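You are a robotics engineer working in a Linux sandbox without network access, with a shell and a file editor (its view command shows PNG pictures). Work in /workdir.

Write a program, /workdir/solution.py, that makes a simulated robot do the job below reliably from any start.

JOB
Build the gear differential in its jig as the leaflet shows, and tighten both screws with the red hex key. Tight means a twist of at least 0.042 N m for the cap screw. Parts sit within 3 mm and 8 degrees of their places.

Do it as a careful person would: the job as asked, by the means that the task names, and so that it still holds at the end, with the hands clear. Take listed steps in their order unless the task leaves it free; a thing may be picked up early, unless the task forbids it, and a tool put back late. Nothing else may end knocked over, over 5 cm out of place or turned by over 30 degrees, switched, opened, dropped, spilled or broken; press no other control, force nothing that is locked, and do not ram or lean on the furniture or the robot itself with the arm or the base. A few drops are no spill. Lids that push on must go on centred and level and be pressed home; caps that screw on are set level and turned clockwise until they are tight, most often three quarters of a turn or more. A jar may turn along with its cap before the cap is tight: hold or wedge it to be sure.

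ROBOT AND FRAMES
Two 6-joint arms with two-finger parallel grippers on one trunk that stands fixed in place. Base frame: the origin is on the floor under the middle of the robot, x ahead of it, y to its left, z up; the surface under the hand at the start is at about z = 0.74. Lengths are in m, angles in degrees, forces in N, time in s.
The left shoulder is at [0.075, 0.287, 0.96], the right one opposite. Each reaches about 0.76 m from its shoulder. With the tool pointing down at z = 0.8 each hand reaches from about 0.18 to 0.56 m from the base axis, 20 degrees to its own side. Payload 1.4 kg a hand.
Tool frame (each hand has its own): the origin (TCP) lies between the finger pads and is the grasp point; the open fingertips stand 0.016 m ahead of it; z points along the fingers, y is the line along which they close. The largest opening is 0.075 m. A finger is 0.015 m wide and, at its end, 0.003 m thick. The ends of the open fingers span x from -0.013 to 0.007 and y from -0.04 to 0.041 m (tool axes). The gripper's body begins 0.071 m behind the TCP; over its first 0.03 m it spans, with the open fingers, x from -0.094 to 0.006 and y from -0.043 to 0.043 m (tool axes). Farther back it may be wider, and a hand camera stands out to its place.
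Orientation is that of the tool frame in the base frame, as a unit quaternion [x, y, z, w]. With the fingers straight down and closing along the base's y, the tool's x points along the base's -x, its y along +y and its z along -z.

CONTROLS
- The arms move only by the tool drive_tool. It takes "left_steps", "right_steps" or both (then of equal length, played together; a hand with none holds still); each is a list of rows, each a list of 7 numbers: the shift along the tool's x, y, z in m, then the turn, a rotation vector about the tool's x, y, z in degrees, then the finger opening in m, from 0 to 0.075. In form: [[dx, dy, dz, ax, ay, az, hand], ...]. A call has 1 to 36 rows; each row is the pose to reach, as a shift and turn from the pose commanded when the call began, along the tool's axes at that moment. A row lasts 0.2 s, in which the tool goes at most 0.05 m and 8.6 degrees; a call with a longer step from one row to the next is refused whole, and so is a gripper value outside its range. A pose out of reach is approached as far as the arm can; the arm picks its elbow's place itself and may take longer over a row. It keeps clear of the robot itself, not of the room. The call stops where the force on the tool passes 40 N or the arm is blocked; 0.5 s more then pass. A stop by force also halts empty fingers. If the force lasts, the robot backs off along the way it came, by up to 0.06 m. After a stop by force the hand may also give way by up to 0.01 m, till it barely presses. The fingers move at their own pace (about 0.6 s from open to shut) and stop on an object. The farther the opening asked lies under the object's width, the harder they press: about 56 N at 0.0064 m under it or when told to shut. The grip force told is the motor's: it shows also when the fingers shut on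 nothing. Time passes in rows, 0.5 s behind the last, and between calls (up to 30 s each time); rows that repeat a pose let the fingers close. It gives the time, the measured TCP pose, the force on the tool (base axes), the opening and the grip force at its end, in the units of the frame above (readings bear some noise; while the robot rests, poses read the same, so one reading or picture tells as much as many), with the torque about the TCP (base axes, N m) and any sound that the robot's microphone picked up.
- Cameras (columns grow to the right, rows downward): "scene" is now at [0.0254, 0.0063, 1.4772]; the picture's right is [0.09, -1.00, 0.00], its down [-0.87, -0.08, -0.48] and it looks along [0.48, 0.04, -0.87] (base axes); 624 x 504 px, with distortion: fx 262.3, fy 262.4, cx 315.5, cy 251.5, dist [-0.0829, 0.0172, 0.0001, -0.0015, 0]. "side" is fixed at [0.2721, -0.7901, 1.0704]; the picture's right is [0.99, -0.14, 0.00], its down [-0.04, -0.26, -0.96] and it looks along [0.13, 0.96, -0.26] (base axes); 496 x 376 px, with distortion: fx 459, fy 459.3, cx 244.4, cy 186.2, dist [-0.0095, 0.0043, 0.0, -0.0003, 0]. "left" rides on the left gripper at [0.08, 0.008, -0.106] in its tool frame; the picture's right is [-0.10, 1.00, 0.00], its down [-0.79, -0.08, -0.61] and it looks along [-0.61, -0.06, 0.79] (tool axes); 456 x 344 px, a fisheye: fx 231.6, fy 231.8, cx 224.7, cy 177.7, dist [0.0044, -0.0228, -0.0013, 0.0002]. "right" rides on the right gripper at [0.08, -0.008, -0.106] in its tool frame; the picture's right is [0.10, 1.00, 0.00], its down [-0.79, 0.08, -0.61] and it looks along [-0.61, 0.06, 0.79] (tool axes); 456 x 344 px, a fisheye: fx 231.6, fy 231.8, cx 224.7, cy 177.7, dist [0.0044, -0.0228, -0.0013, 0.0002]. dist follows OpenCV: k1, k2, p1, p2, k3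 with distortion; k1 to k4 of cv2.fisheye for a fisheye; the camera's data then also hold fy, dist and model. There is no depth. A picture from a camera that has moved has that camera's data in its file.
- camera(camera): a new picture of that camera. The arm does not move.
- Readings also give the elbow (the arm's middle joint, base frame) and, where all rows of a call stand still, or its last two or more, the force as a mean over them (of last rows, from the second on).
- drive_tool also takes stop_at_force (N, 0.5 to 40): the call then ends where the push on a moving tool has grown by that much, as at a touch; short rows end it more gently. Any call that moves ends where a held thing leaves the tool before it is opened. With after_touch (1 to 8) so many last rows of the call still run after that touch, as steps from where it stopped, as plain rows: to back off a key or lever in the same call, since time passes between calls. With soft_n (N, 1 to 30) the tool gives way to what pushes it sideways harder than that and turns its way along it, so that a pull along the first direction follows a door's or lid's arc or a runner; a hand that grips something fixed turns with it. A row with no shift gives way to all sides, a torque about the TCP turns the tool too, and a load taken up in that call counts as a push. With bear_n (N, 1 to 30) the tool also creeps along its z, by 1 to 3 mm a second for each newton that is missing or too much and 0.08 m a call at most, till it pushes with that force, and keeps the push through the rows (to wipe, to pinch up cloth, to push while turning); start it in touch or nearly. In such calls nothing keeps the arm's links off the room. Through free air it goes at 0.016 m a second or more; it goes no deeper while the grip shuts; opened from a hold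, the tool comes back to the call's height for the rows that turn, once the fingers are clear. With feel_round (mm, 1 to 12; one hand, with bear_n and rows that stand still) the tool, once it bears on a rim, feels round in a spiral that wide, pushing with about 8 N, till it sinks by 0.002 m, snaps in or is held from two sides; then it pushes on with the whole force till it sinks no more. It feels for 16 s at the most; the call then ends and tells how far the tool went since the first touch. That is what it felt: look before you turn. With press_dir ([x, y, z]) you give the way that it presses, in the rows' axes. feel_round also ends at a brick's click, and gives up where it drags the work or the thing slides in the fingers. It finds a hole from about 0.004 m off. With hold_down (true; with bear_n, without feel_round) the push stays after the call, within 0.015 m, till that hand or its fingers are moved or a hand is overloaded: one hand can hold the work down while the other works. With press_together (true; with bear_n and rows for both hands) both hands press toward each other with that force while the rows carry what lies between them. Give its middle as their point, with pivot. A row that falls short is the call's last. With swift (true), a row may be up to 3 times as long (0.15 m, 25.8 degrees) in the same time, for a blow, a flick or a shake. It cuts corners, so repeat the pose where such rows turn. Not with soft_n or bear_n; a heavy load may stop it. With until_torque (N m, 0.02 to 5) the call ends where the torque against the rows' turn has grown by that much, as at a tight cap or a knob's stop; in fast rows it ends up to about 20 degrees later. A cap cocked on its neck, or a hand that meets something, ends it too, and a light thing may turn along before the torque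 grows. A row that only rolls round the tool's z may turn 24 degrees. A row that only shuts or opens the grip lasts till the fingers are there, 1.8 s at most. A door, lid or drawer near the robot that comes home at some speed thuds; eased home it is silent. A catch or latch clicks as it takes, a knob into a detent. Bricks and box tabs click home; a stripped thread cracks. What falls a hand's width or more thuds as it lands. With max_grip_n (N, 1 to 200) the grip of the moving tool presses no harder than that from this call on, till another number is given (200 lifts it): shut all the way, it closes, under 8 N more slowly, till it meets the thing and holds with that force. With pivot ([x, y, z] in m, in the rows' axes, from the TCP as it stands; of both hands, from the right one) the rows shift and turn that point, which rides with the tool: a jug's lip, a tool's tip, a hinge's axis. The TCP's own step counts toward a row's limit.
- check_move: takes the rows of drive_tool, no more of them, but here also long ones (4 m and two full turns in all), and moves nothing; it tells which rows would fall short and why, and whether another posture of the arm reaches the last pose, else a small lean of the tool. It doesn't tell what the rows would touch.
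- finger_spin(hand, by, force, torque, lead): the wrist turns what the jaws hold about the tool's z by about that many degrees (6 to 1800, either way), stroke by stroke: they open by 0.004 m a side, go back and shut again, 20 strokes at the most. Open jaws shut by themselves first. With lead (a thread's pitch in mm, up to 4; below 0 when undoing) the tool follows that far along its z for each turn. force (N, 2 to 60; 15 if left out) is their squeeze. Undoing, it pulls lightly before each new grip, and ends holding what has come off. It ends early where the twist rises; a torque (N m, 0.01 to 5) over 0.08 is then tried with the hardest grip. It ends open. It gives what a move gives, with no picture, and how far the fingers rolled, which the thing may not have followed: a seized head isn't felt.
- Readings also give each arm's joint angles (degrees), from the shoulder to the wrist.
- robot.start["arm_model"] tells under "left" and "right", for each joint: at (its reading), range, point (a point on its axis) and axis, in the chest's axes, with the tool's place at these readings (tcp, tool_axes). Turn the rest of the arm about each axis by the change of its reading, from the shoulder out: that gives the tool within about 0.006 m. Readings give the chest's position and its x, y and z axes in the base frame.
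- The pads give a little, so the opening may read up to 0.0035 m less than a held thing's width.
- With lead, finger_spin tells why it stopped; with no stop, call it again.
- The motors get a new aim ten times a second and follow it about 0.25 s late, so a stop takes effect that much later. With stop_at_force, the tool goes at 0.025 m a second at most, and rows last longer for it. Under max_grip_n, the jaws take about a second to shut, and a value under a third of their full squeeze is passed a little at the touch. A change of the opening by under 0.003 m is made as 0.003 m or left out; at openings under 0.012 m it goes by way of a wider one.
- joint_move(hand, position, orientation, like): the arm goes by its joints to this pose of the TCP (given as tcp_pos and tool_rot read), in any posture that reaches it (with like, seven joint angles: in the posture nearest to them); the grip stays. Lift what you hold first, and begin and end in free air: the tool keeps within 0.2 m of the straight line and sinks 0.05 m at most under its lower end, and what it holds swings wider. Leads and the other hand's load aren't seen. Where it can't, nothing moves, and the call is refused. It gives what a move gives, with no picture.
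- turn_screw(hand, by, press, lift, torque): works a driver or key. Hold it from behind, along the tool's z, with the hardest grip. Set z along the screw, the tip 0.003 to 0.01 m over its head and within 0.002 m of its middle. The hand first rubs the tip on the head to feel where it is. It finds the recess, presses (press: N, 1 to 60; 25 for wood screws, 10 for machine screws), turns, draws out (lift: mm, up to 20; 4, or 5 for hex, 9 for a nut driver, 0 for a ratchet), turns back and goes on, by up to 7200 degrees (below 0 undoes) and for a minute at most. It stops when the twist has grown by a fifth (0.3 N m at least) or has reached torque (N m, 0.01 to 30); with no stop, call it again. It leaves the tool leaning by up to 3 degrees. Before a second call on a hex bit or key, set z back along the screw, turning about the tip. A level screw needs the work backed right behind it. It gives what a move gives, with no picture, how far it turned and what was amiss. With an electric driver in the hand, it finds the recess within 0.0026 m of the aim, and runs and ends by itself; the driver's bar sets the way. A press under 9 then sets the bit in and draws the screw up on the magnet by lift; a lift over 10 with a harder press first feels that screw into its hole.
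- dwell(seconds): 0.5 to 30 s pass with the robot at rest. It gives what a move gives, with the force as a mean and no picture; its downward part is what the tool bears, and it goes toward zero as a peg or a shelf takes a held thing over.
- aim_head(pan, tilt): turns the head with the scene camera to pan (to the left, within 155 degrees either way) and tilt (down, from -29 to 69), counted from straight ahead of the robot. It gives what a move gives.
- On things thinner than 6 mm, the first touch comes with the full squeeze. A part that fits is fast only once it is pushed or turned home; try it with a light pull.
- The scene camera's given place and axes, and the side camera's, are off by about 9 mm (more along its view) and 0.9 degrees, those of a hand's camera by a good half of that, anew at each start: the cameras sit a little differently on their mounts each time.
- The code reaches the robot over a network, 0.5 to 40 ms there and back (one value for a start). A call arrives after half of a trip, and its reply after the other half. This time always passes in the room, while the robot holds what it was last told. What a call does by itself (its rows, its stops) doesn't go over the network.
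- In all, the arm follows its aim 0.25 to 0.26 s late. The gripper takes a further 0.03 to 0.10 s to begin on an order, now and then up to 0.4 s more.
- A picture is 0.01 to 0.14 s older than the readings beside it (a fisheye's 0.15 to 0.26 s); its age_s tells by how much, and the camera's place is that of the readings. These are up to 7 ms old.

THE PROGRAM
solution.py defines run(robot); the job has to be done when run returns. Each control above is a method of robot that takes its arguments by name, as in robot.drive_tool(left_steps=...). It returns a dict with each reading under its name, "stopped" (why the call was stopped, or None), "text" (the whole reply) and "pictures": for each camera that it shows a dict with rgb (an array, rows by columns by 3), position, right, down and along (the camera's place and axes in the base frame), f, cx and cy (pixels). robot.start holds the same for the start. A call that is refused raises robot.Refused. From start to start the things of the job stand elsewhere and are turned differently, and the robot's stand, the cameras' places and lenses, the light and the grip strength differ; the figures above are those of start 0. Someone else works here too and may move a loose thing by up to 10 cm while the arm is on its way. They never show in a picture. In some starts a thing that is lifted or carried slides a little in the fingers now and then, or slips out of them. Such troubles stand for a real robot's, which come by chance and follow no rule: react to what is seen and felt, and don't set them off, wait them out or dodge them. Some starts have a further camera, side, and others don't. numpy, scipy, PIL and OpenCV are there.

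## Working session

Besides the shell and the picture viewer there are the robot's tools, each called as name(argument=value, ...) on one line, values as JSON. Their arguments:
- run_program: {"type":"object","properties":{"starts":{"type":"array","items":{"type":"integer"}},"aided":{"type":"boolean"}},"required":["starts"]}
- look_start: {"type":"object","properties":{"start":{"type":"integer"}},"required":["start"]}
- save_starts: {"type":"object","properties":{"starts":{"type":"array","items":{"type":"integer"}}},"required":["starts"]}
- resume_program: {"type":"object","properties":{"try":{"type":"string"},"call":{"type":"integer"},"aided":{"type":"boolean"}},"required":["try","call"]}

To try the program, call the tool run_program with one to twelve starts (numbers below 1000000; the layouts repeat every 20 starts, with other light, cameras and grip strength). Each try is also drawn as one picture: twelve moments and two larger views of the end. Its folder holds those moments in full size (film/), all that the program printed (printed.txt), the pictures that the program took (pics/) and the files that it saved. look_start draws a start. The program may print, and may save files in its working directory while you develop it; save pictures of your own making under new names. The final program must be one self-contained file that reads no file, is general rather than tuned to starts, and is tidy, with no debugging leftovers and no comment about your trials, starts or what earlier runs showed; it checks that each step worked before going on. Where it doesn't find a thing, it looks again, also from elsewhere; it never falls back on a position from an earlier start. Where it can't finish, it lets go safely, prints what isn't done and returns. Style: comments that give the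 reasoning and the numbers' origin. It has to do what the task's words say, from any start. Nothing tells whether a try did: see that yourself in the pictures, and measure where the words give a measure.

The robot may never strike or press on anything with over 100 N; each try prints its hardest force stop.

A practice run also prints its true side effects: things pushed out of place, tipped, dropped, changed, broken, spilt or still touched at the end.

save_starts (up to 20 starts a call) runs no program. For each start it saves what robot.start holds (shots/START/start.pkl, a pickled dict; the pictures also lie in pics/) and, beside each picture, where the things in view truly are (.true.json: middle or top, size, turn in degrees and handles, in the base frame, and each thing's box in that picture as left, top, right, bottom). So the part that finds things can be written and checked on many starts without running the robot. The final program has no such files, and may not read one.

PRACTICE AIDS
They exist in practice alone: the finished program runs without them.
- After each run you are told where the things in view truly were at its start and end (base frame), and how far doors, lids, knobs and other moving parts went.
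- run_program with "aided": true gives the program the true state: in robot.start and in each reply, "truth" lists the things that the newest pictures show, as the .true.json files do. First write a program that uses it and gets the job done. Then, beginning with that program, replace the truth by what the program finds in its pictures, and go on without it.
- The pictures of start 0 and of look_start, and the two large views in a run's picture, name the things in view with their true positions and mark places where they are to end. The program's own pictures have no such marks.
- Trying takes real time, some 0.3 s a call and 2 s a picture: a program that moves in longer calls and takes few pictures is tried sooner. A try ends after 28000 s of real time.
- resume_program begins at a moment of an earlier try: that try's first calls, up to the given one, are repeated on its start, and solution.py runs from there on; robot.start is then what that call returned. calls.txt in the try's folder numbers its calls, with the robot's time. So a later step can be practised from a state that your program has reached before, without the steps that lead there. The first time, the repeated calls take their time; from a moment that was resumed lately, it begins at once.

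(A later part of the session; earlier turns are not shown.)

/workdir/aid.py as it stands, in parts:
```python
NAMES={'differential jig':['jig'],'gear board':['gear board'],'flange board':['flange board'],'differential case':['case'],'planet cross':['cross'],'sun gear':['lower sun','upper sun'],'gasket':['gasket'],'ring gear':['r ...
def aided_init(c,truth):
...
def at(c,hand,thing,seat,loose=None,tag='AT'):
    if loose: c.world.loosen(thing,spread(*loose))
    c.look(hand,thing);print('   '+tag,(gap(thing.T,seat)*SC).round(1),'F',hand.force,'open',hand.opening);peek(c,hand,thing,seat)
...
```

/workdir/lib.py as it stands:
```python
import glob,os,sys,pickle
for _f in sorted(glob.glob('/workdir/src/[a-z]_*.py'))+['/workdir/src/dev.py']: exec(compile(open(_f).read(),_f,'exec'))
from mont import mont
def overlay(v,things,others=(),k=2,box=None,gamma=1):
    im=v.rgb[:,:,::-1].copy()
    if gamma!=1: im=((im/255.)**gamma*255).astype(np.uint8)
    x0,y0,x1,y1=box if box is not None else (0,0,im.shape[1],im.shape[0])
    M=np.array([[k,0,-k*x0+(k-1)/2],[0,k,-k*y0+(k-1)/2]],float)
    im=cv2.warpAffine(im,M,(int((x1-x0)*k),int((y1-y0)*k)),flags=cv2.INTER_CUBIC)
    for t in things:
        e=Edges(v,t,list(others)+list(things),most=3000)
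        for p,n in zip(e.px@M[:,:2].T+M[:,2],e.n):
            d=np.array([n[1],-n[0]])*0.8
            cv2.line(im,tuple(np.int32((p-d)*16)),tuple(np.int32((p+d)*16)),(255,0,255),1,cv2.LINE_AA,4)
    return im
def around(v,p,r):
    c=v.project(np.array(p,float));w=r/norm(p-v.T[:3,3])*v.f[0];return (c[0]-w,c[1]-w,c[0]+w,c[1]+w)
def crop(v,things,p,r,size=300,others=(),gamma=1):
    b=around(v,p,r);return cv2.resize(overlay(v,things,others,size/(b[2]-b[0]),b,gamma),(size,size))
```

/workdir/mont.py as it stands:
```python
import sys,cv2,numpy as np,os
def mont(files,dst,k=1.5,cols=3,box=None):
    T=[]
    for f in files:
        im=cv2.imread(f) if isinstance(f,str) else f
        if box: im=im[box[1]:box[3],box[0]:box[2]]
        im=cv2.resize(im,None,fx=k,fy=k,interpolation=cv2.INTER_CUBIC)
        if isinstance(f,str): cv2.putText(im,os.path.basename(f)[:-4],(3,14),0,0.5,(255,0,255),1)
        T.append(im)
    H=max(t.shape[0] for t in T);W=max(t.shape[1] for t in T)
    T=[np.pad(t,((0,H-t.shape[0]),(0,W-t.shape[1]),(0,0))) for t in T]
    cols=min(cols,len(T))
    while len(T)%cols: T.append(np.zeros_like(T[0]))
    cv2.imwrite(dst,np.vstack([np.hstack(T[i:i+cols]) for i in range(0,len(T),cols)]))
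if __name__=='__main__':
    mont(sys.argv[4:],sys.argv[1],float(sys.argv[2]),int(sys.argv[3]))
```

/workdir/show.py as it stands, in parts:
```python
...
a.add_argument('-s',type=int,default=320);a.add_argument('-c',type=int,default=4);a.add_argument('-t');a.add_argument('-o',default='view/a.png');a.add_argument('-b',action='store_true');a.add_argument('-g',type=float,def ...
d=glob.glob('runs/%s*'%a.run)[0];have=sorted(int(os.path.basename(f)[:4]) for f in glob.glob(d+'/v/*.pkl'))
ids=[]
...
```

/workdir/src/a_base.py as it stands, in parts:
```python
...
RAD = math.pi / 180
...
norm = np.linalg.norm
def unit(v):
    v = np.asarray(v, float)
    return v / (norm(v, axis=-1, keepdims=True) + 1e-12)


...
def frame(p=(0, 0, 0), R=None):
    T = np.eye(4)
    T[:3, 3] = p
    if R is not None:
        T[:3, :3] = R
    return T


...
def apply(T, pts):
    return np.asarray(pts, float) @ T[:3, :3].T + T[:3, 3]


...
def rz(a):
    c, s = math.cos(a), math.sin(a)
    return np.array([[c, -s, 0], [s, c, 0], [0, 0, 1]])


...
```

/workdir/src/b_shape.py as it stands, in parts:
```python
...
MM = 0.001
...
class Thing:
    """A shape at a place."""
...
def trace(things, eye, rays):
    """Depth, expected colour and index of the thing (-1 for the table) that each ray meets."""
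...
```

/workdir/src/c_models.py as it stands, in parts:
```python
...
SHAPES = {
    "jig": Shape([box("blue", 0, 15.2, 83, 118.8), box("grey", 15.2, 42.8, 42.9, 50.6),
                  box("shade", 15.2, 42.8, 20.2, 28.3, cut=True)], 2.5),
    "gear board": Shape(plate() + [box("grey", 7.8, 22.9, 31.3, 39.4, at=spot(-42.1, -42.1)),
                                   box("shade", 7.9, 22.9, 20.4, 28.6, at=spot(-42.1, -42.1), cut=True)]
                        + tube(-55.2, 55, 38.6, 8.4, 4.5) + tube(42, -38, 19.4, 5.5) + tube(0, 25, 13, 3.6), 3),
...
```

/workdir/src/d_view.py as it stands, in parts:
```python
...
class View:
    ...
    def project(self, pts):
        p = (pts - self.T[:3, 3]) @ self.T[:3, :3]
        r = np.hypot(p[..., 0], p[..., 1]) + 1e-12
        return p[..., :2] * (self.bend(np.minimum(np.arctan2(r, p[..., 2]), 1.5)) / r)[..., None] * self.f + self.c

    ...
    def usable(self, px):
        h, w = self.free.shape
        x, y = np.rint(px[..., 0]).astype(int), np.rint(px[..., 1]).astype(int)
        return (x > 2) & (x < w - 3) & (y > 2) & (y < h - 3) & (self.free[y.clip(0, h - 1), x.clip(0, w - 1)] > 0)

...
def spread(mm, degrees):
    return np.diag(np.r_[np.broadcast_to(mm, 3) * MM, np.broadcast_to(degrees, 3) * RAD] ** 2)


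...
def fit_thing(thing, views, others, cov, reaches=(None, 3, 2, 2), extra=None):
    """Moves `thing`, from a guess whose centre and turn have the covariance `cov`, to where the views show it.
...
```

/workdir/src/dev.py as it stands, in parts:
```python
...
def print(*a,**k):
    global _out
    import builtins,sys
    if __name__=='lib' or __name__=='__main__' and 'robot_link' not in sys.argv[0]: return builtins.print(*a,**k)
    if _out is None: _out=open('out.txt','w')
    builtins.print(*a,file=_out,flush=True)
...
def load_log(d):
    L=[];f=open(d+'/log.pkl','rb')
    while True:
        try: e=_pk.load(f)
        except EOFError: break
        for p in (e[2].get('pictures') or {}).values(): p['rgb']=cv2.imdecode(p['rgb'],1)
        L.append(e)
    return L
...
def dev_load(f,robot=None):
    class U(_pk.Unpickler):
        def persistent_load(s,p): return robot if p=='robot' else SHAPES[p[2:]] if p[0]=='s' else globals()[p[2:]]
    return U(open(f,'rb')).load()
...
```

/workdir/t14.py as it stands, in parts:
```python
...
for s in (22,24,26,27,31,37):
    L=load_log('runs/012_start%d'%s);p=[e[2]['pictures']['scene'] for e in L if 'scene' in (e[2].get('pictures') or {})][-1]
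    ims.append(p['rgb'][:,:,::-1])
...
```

View /workdir/view/a.png

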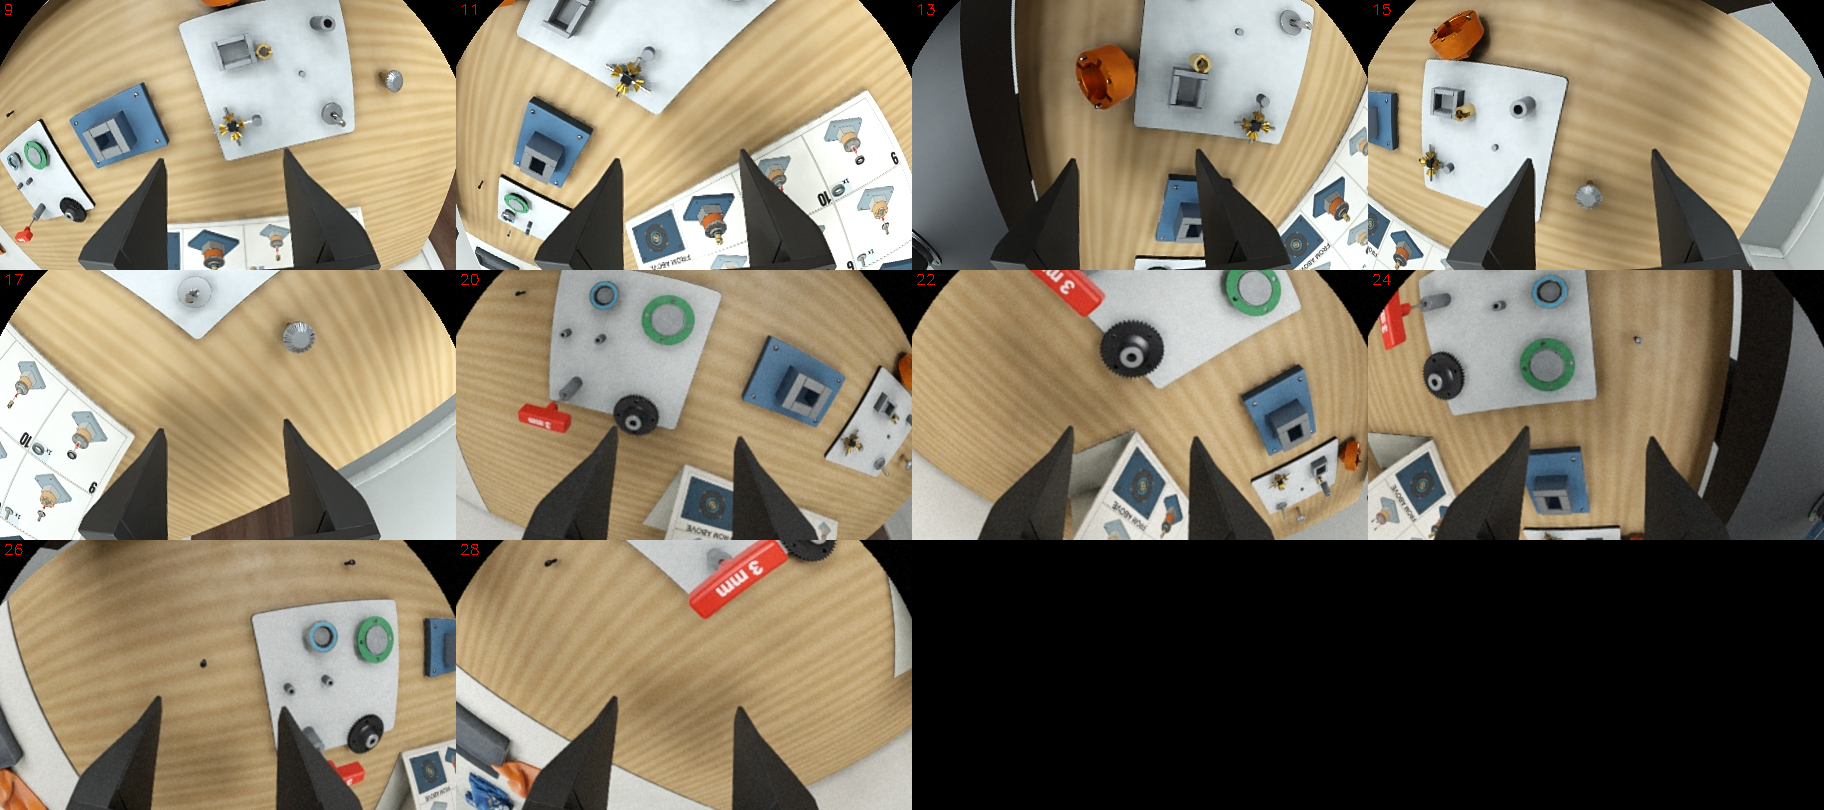

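```bash
cd /workdir; cat > ds.py <<'EOF'
from lib import *
def dataset(run):
    L=load_log(run);tr={}
    for e in L:
        for t in e[2].get('truth') or []:
            tr[(t['name'],tuple(np.round(np.array(t['centre'])/.004)))]=t
    T=[]
    for t in tr.values():
        if not any(o['name']==t['name'] and norm(np.array(o['centre'])-t['centre'])<.004 for o in T): T.append(t)
    V=[dev_load(f)[0] for f in sorted(glob.glob(run+'/v/*.pkl'))]
    sc=[e[2]['pictures']['scene'] for e in L if 'scene' in (e[2].get('pictures') or {})][-1]
    return T,V,sc,L
RUNS=[r for r in sorted(glob.glob('/workdir/runs/012_*')) if os.path.isdir(r+'/v')]
if __name__=='__main__':
    kind,r=sys.argv[1],float(sys.argv[2])*MM;ims=[]
    for run in RUNS:
        T,V,sc,L=dataset(run)
        for t in T:
            if kind not in t['name']: continue
            p=np.array(t['centre']);print(run[-2:],{k:v for k,v in t.items() if k not in('name','box','handles')})
            vs=[v for v in V if v.usable(v.project(p)[None])[0] and trace(v.own,v.T[:3,3],unit(p-v.T[:3,3])[None])[2][0]<0]
            vs.sort(key=lambda v:norm(v.T[:3,3]-p))
            for v in vs[:int(sys.argv[3])]:
                im=crop(v,[],p,r,150,gamma=.85);cv2.putText(im,run[-2:]+' %d'%t['tilt'],(2,12),0,.4,(0,0,255));ims.append(im)
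    mont(ims,'view/a.png',1,12)
EOF
python3 ds.py 'cap screw' 13 3 | cut -c1-200 | head -8
```

```text
22 {'centre': [0.378, -0.14, 0.749], 'size': [0.007, 0.007, 0.018], 'yaw': -110.0, 'tilt': 0, 'foot_top_z': [0.74, 0.758]}
22 {'centre': [0.319, -0.322, 0.757], 'size': [0.007, 0.007, 0.018], 'yaw': 89.0, 'tilt': 0, 'foot_top_z': [0.748, 0.766]}
23 {'centre': [0.421, -0.343, 0.749], 'size': [0.007, 0.007, 0.018], 'yaw': 178.0, 'tilt': 0, 'foot_top_z': [0.74, 0.758]}
23 {'centre': [0.285, -0.352, 0.749], 'size': [0.007, 0.007, 0.018], 'yaw': 102.0, 'tilt': 0, 'foot_top_z': [0.74, 0.758]}
24 {'centre': [0.45, -0.157, 0.757], 'size': [0.007, 0.007, 0.018], 'yaw': 169.0, 'tilt': 0, 'foot_top_z': [0.748, 0.766]}
24 {'centre': [0.514, -0.363, 0.749], 'size': [0.007, 0.007, 0.018], 'yaw': -110.0, 'tilt': 0, 'foot_top_z': [0.74, 0.758]}
26 {'centre': [0.417, -0.171, 0.757], 'size': [0.007, 0.007, 0.018], 'yaw': 25.0, 'tilt': 0, 'foot_top_z': [0.748, 0.766]}
26 {'centre': [0.545, 0.017, 0.749], 'size': [0.007, 0.007, 0.018], 'yaw': -79.0, 'tilt': 0, 'foot_top_z': [0.74, 0.758]}
```

View /workdir/view/a.png

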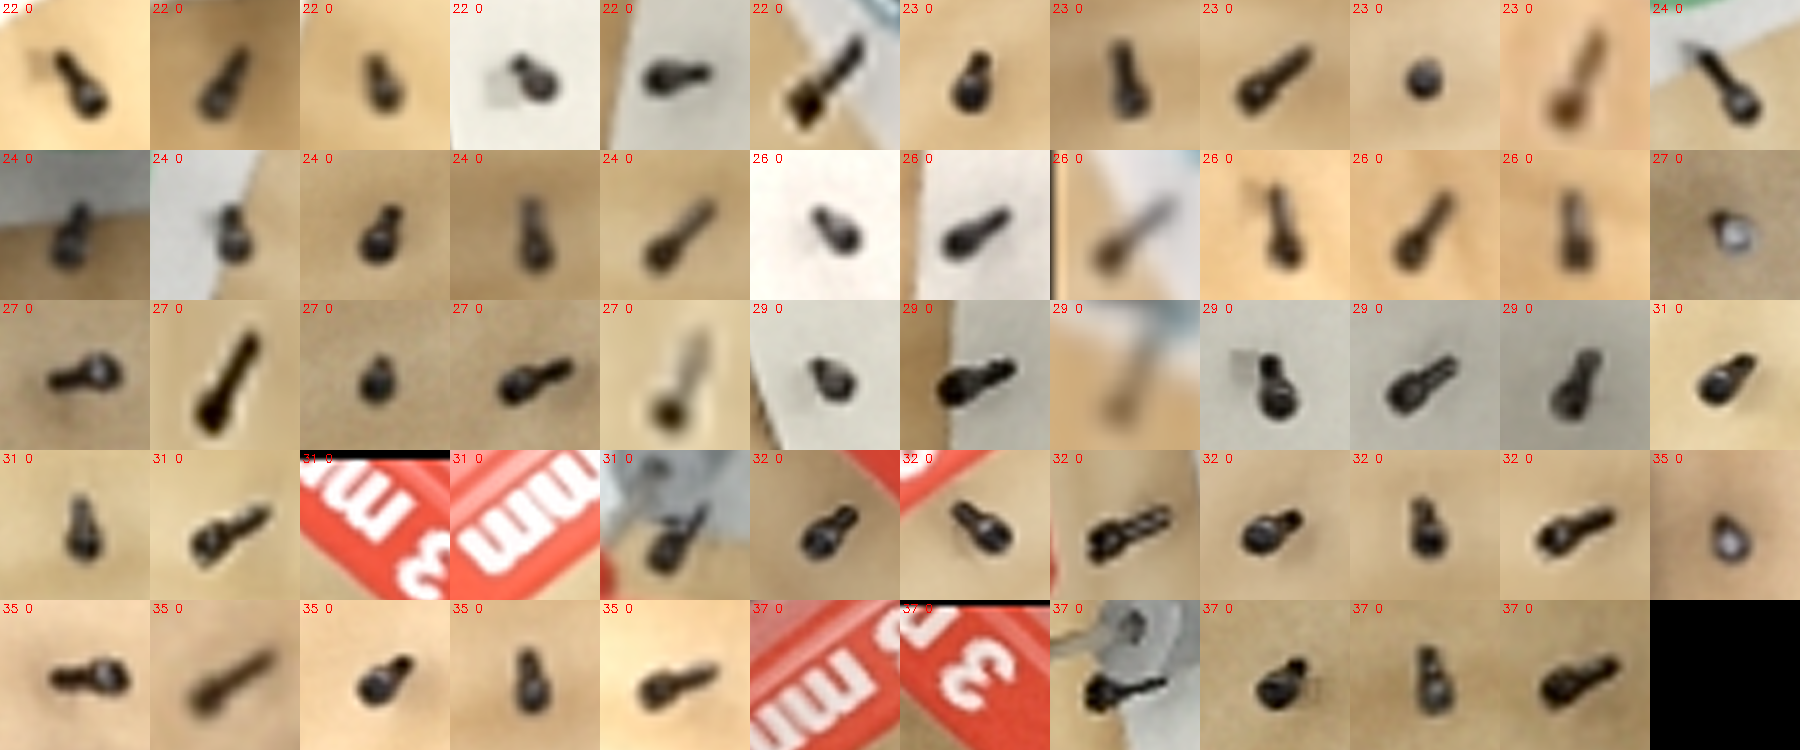

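```bash
cd /workdir; python3 ds.py 'planet cross' 32 3 | cut -c1-200; cp view/a.png view/b.png;  python3 ds.py 'drive cup' 18 3 | cut -c1-200; cp view/a.png view/c.png; python3 ds.py 'sun gear' 28 2 | cut -c1-200 | head -4; python3 -c "
import cv2,numpy as np
cv2.imwrite('view/a.png',np.vstack([cv2.imread('view/%s.png'%n) for n in 'bca']))"
```

```text
22 {'centre': [0.399, 0.151, 0.758], 'size': [0.049, 0.049, 0.015], 'yaw': 133.0, 'tilt': 12, 'foot_top_z': [0.746, 0.77]}
23 {'centre': [0.421, 0.083, 0.755], 'size': [0.049, 0.049, 0.015], 'yaw': 15.0, 'tilt': 33, 'foot_top_z': [0.735, 0.775]}
24 {'centre': [0.546, 0.165, 0.755], 'size': [0.049, 0.049, 0.015], 'yaw': -80.0, 'tilt': 0, 'foot_top_z': [0.748, 0.763]}
26 {'centre': [0.414, 0.356, 0.755], 'size': [0.049, 0.049, 0.015], 'yaw': 26.0, 'tilt': 0, 'foot_top_z': [0.748, 0.763]}
27 {'centre': [0.395, 0.163, 0.757], 'size': [0.049, 0.049, 0.015], 'yaw': -175.0, 'tilt': 12, 'foot_top_z': [0.743, 0.772]}
29 {'centre': [0.546, 0.288, 0.751], 'size': [0.049, 0.049, 0.015], 'yaw': 134.0, 'tilt': 24, 'foot_top_z': [0.73, 0.771]}
31 {'centre': [0.386, 0.173, 0.755], 'size': [0.049, 0.049, 0.015], 'yaw': 20.0, 'tilt': 0, 'foot_top_z': [0.748, 0.763]}
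32 {'centre': [0.504, 0.03, 0.751], 'size': [0.049, 0.049, 0.015], 'yaw': 136.0, 'tilt': 23, 'foot_top_z': [0.731, 0.771]}
35 {'centre': [0.425, 0.082, 0.751], 'size': [0.049, 0.049, 0.015], 'yaw': 116.0, 'tilt': 24, 'foot_top_z': [0.73, 0.771]}
37 {'centre': [0.46, 0.183, 0.749], 'size': [0.049, 0.049, 0.015], 'yaw': 4.0, 'tilt': 5, 'foot_top_z': [0.739, 0.758]}
22 {'centre': [0.236, 0.177, 0.748], 'size': [0.016, 0.016, 0.022], 'yaw': -96.0, 'tilt': 88, 'foot_top_z': [0.737, 0.759]}
23 {'centre': [0.373, 0.162, 0.759], 'size': [0.016, 0.016, 0.022], 'yaw': 102.0, 'tilt': 0, 'foot_top_z': [0.748, 0.77]}
24 {'centre': [0.386, 0.223, 0.748], 'size': [0.016, 0.016, 0.022], 'yaw': 90.0, 'tilt': 90, 'foot_top_z': [0.739, 0.757]}
26 {'centre': [0.518, 0.431, 0.748], 'size': [0.016, 0.016, 0.022], 'yaw': -5.0, 'tilt': 90, 'foot_top_z': [0.737, 0.759]}
27 {'centre': [0.319, 0.217, 0.759], 'size': [0.016, 0.016, 0.022], 'yaw': 0.0, 'tilt': 0, 'foot_top_z': [0.748, 0.77]}
29 {'centre': [0.501, 0.434, 0.751], 'size': [0.016, 0.016, 0.022], 'yaw': 112.0, 'tilt': 0, 'foot_top_z': [0.74, 0.762]}
31 {'centre': [0.323, 0.072, 0.748], 'size': [0.016, 0.016, 0.022], 'yaw': -179.0, 'tilt': 90, 'foot_top_z': [0.737, 0.759]}
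32 {'centre': [0.459, 0.239, 0.751], 'size': [0.016, 0.016, 0.022], 'yaw': -111.0, 'tilt': 0, 'foot_top_z': [0.74, 0.762]}
35 {'centre': [0.386, 0.195, 0.759], 'size': [0.016, 0.016, 0.022], 'yaw': 178.0, 'tilt': 0, 'foot_top_z': [0.748, 0.77]}
37 {'centre': [0.322, 0.148, 0.759], 'size': [0.016, 0.016, 0.022], 'yaw': -165.0, 'tilt': 0, 'foot_top_z': [0.748, 0.77]}
22 {'centre': [0.347, 0.262, 0.767], 'size': [0.028, 0.028, 0.038], 'yaw': 3.0, 'tilt': 0, 'foot_top_z': [0.748, 0.786]}
22 {'centre': [0.4, 0.225, 0.767], 'size': [0.028, 0.028, 0.038], 'yaw': -94.0, 'tilt': 180, 'foot_top_z': [0.748, 0.786]}
23 {'centre': [0.355, 0.226, 0.767], 'size': [0.028, 0.028, 0.038], 'yaw': 13.0, 'tilt': 0, 'foot_top_z': [0.748, 0.786]}
23 {'centre': [0.416, 0.23, 0.767], 'size': [0.028, 0.028, 0.038], 'yaw': -78.0, 'tilt': 180, 'foot_top_z': [0.748, 0.786]}
```

View /workdir/view/a.png

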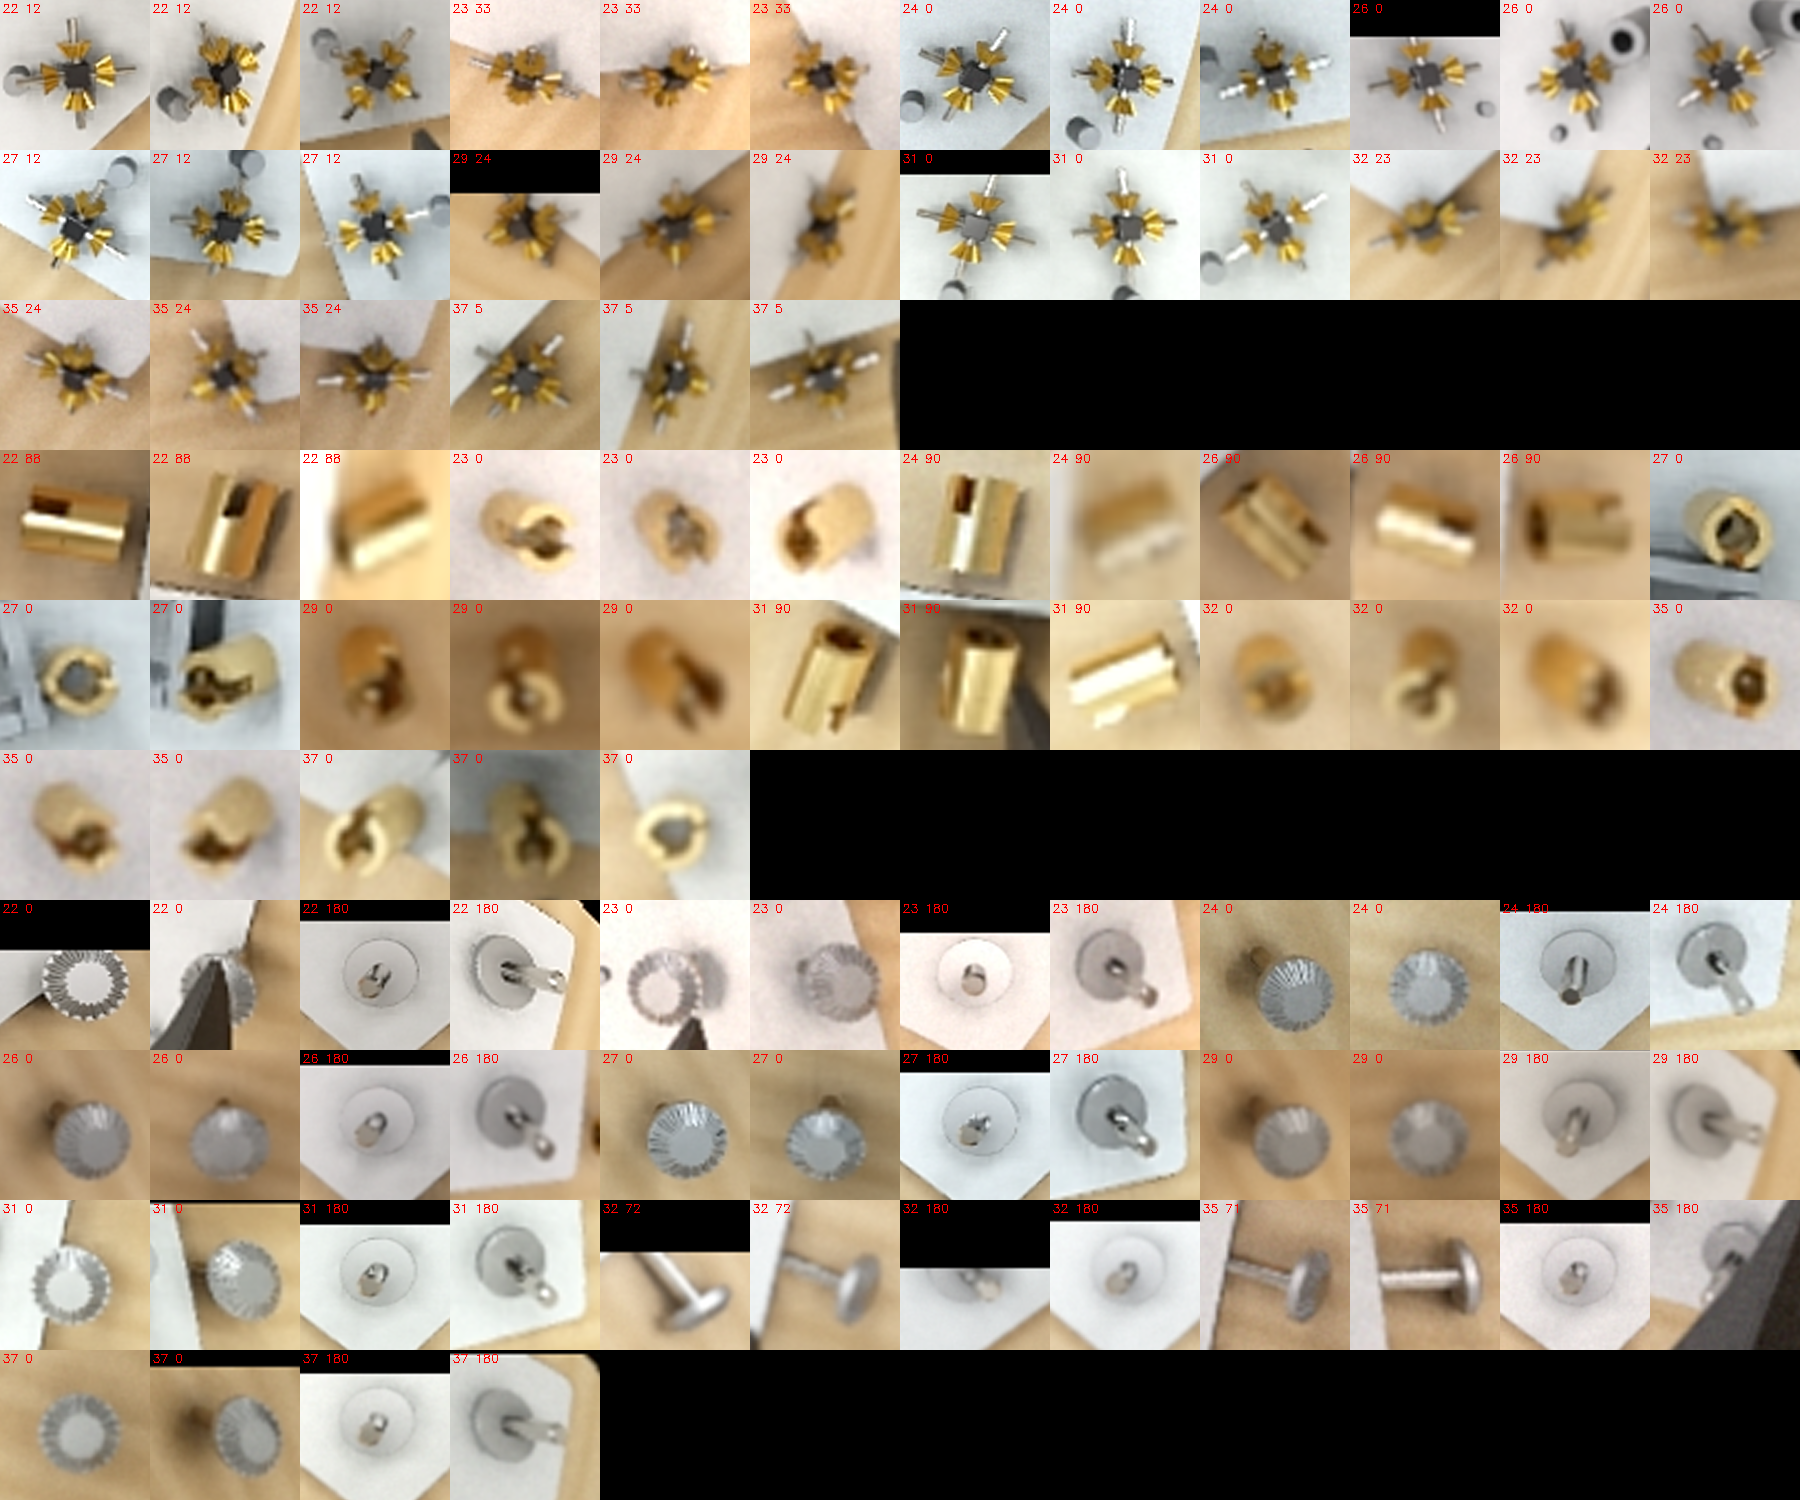

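```bash
cd /workdir; cat > t15.py <<'EOF'
from ds import *
def flat(v,T,z,r=31,k=4.8):
    n=int(r*k);g=(np.stack(np.meshgrid(np.arange(-n,n),np.arange(n,-n,-1)),-1)/k)*MM
    pts=apply(T,np.concatenate([g,np.full(g.shape[:2]+(1,),z*MM)],-1))
    im=cv2.remap(v.rgb,v.project(pts).astype(np.float32),None,cv2.INTER_CUBIC)[:,:,::-1]
    return im
ims=[]
for name,kind,z,g in(('gasket','gasket',1.5,1),('ring gear','ring',7.2,.5)):
  out=[]
  for run in RUNS:
    T,V,sc,L=dataset(run);t=[t for t in T if t['name']==name][0];p=np.array(t['centre'])
    if t['tilt']>3: continue
    th=Thing(kind,SHAPES[kind],frame(p,rz(t['yaw']*RAD))@frame(-SHAPES[kind].mid))
    vs=[v for v in V if v.usable(v.project(p+.03*np.array([X,-X,Y,-Y]))).all() and (trace(v.own,v.T[:3,3],unit(p+.03*np.array([X,-X,Y,-Y])-v.T[:3,3]))[2]<0).all()]
    vs.sort(key=lambda v:norm(v.T[:3,3]-p))
    for v in vs[:2]:
        k=th.at(th.T.copy());fit_thing(k,[v],[],spread(1.5,.3));im=((flat(v,k.T,z)/255.)**g*255).astype(np.uint8).copy();cv2.putText(im,run[-2:],(2,12),0,.4,(0,0,255));out.append((norm(v.T[:3,3]-p),im))
  out.sort(key=lambda e:e[0]);ims+=[e[1] for e in out[:12]]
mont(ims,'view/a.png',1,6)
EOF
python3 t15.py
```

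```text
(no output)
```

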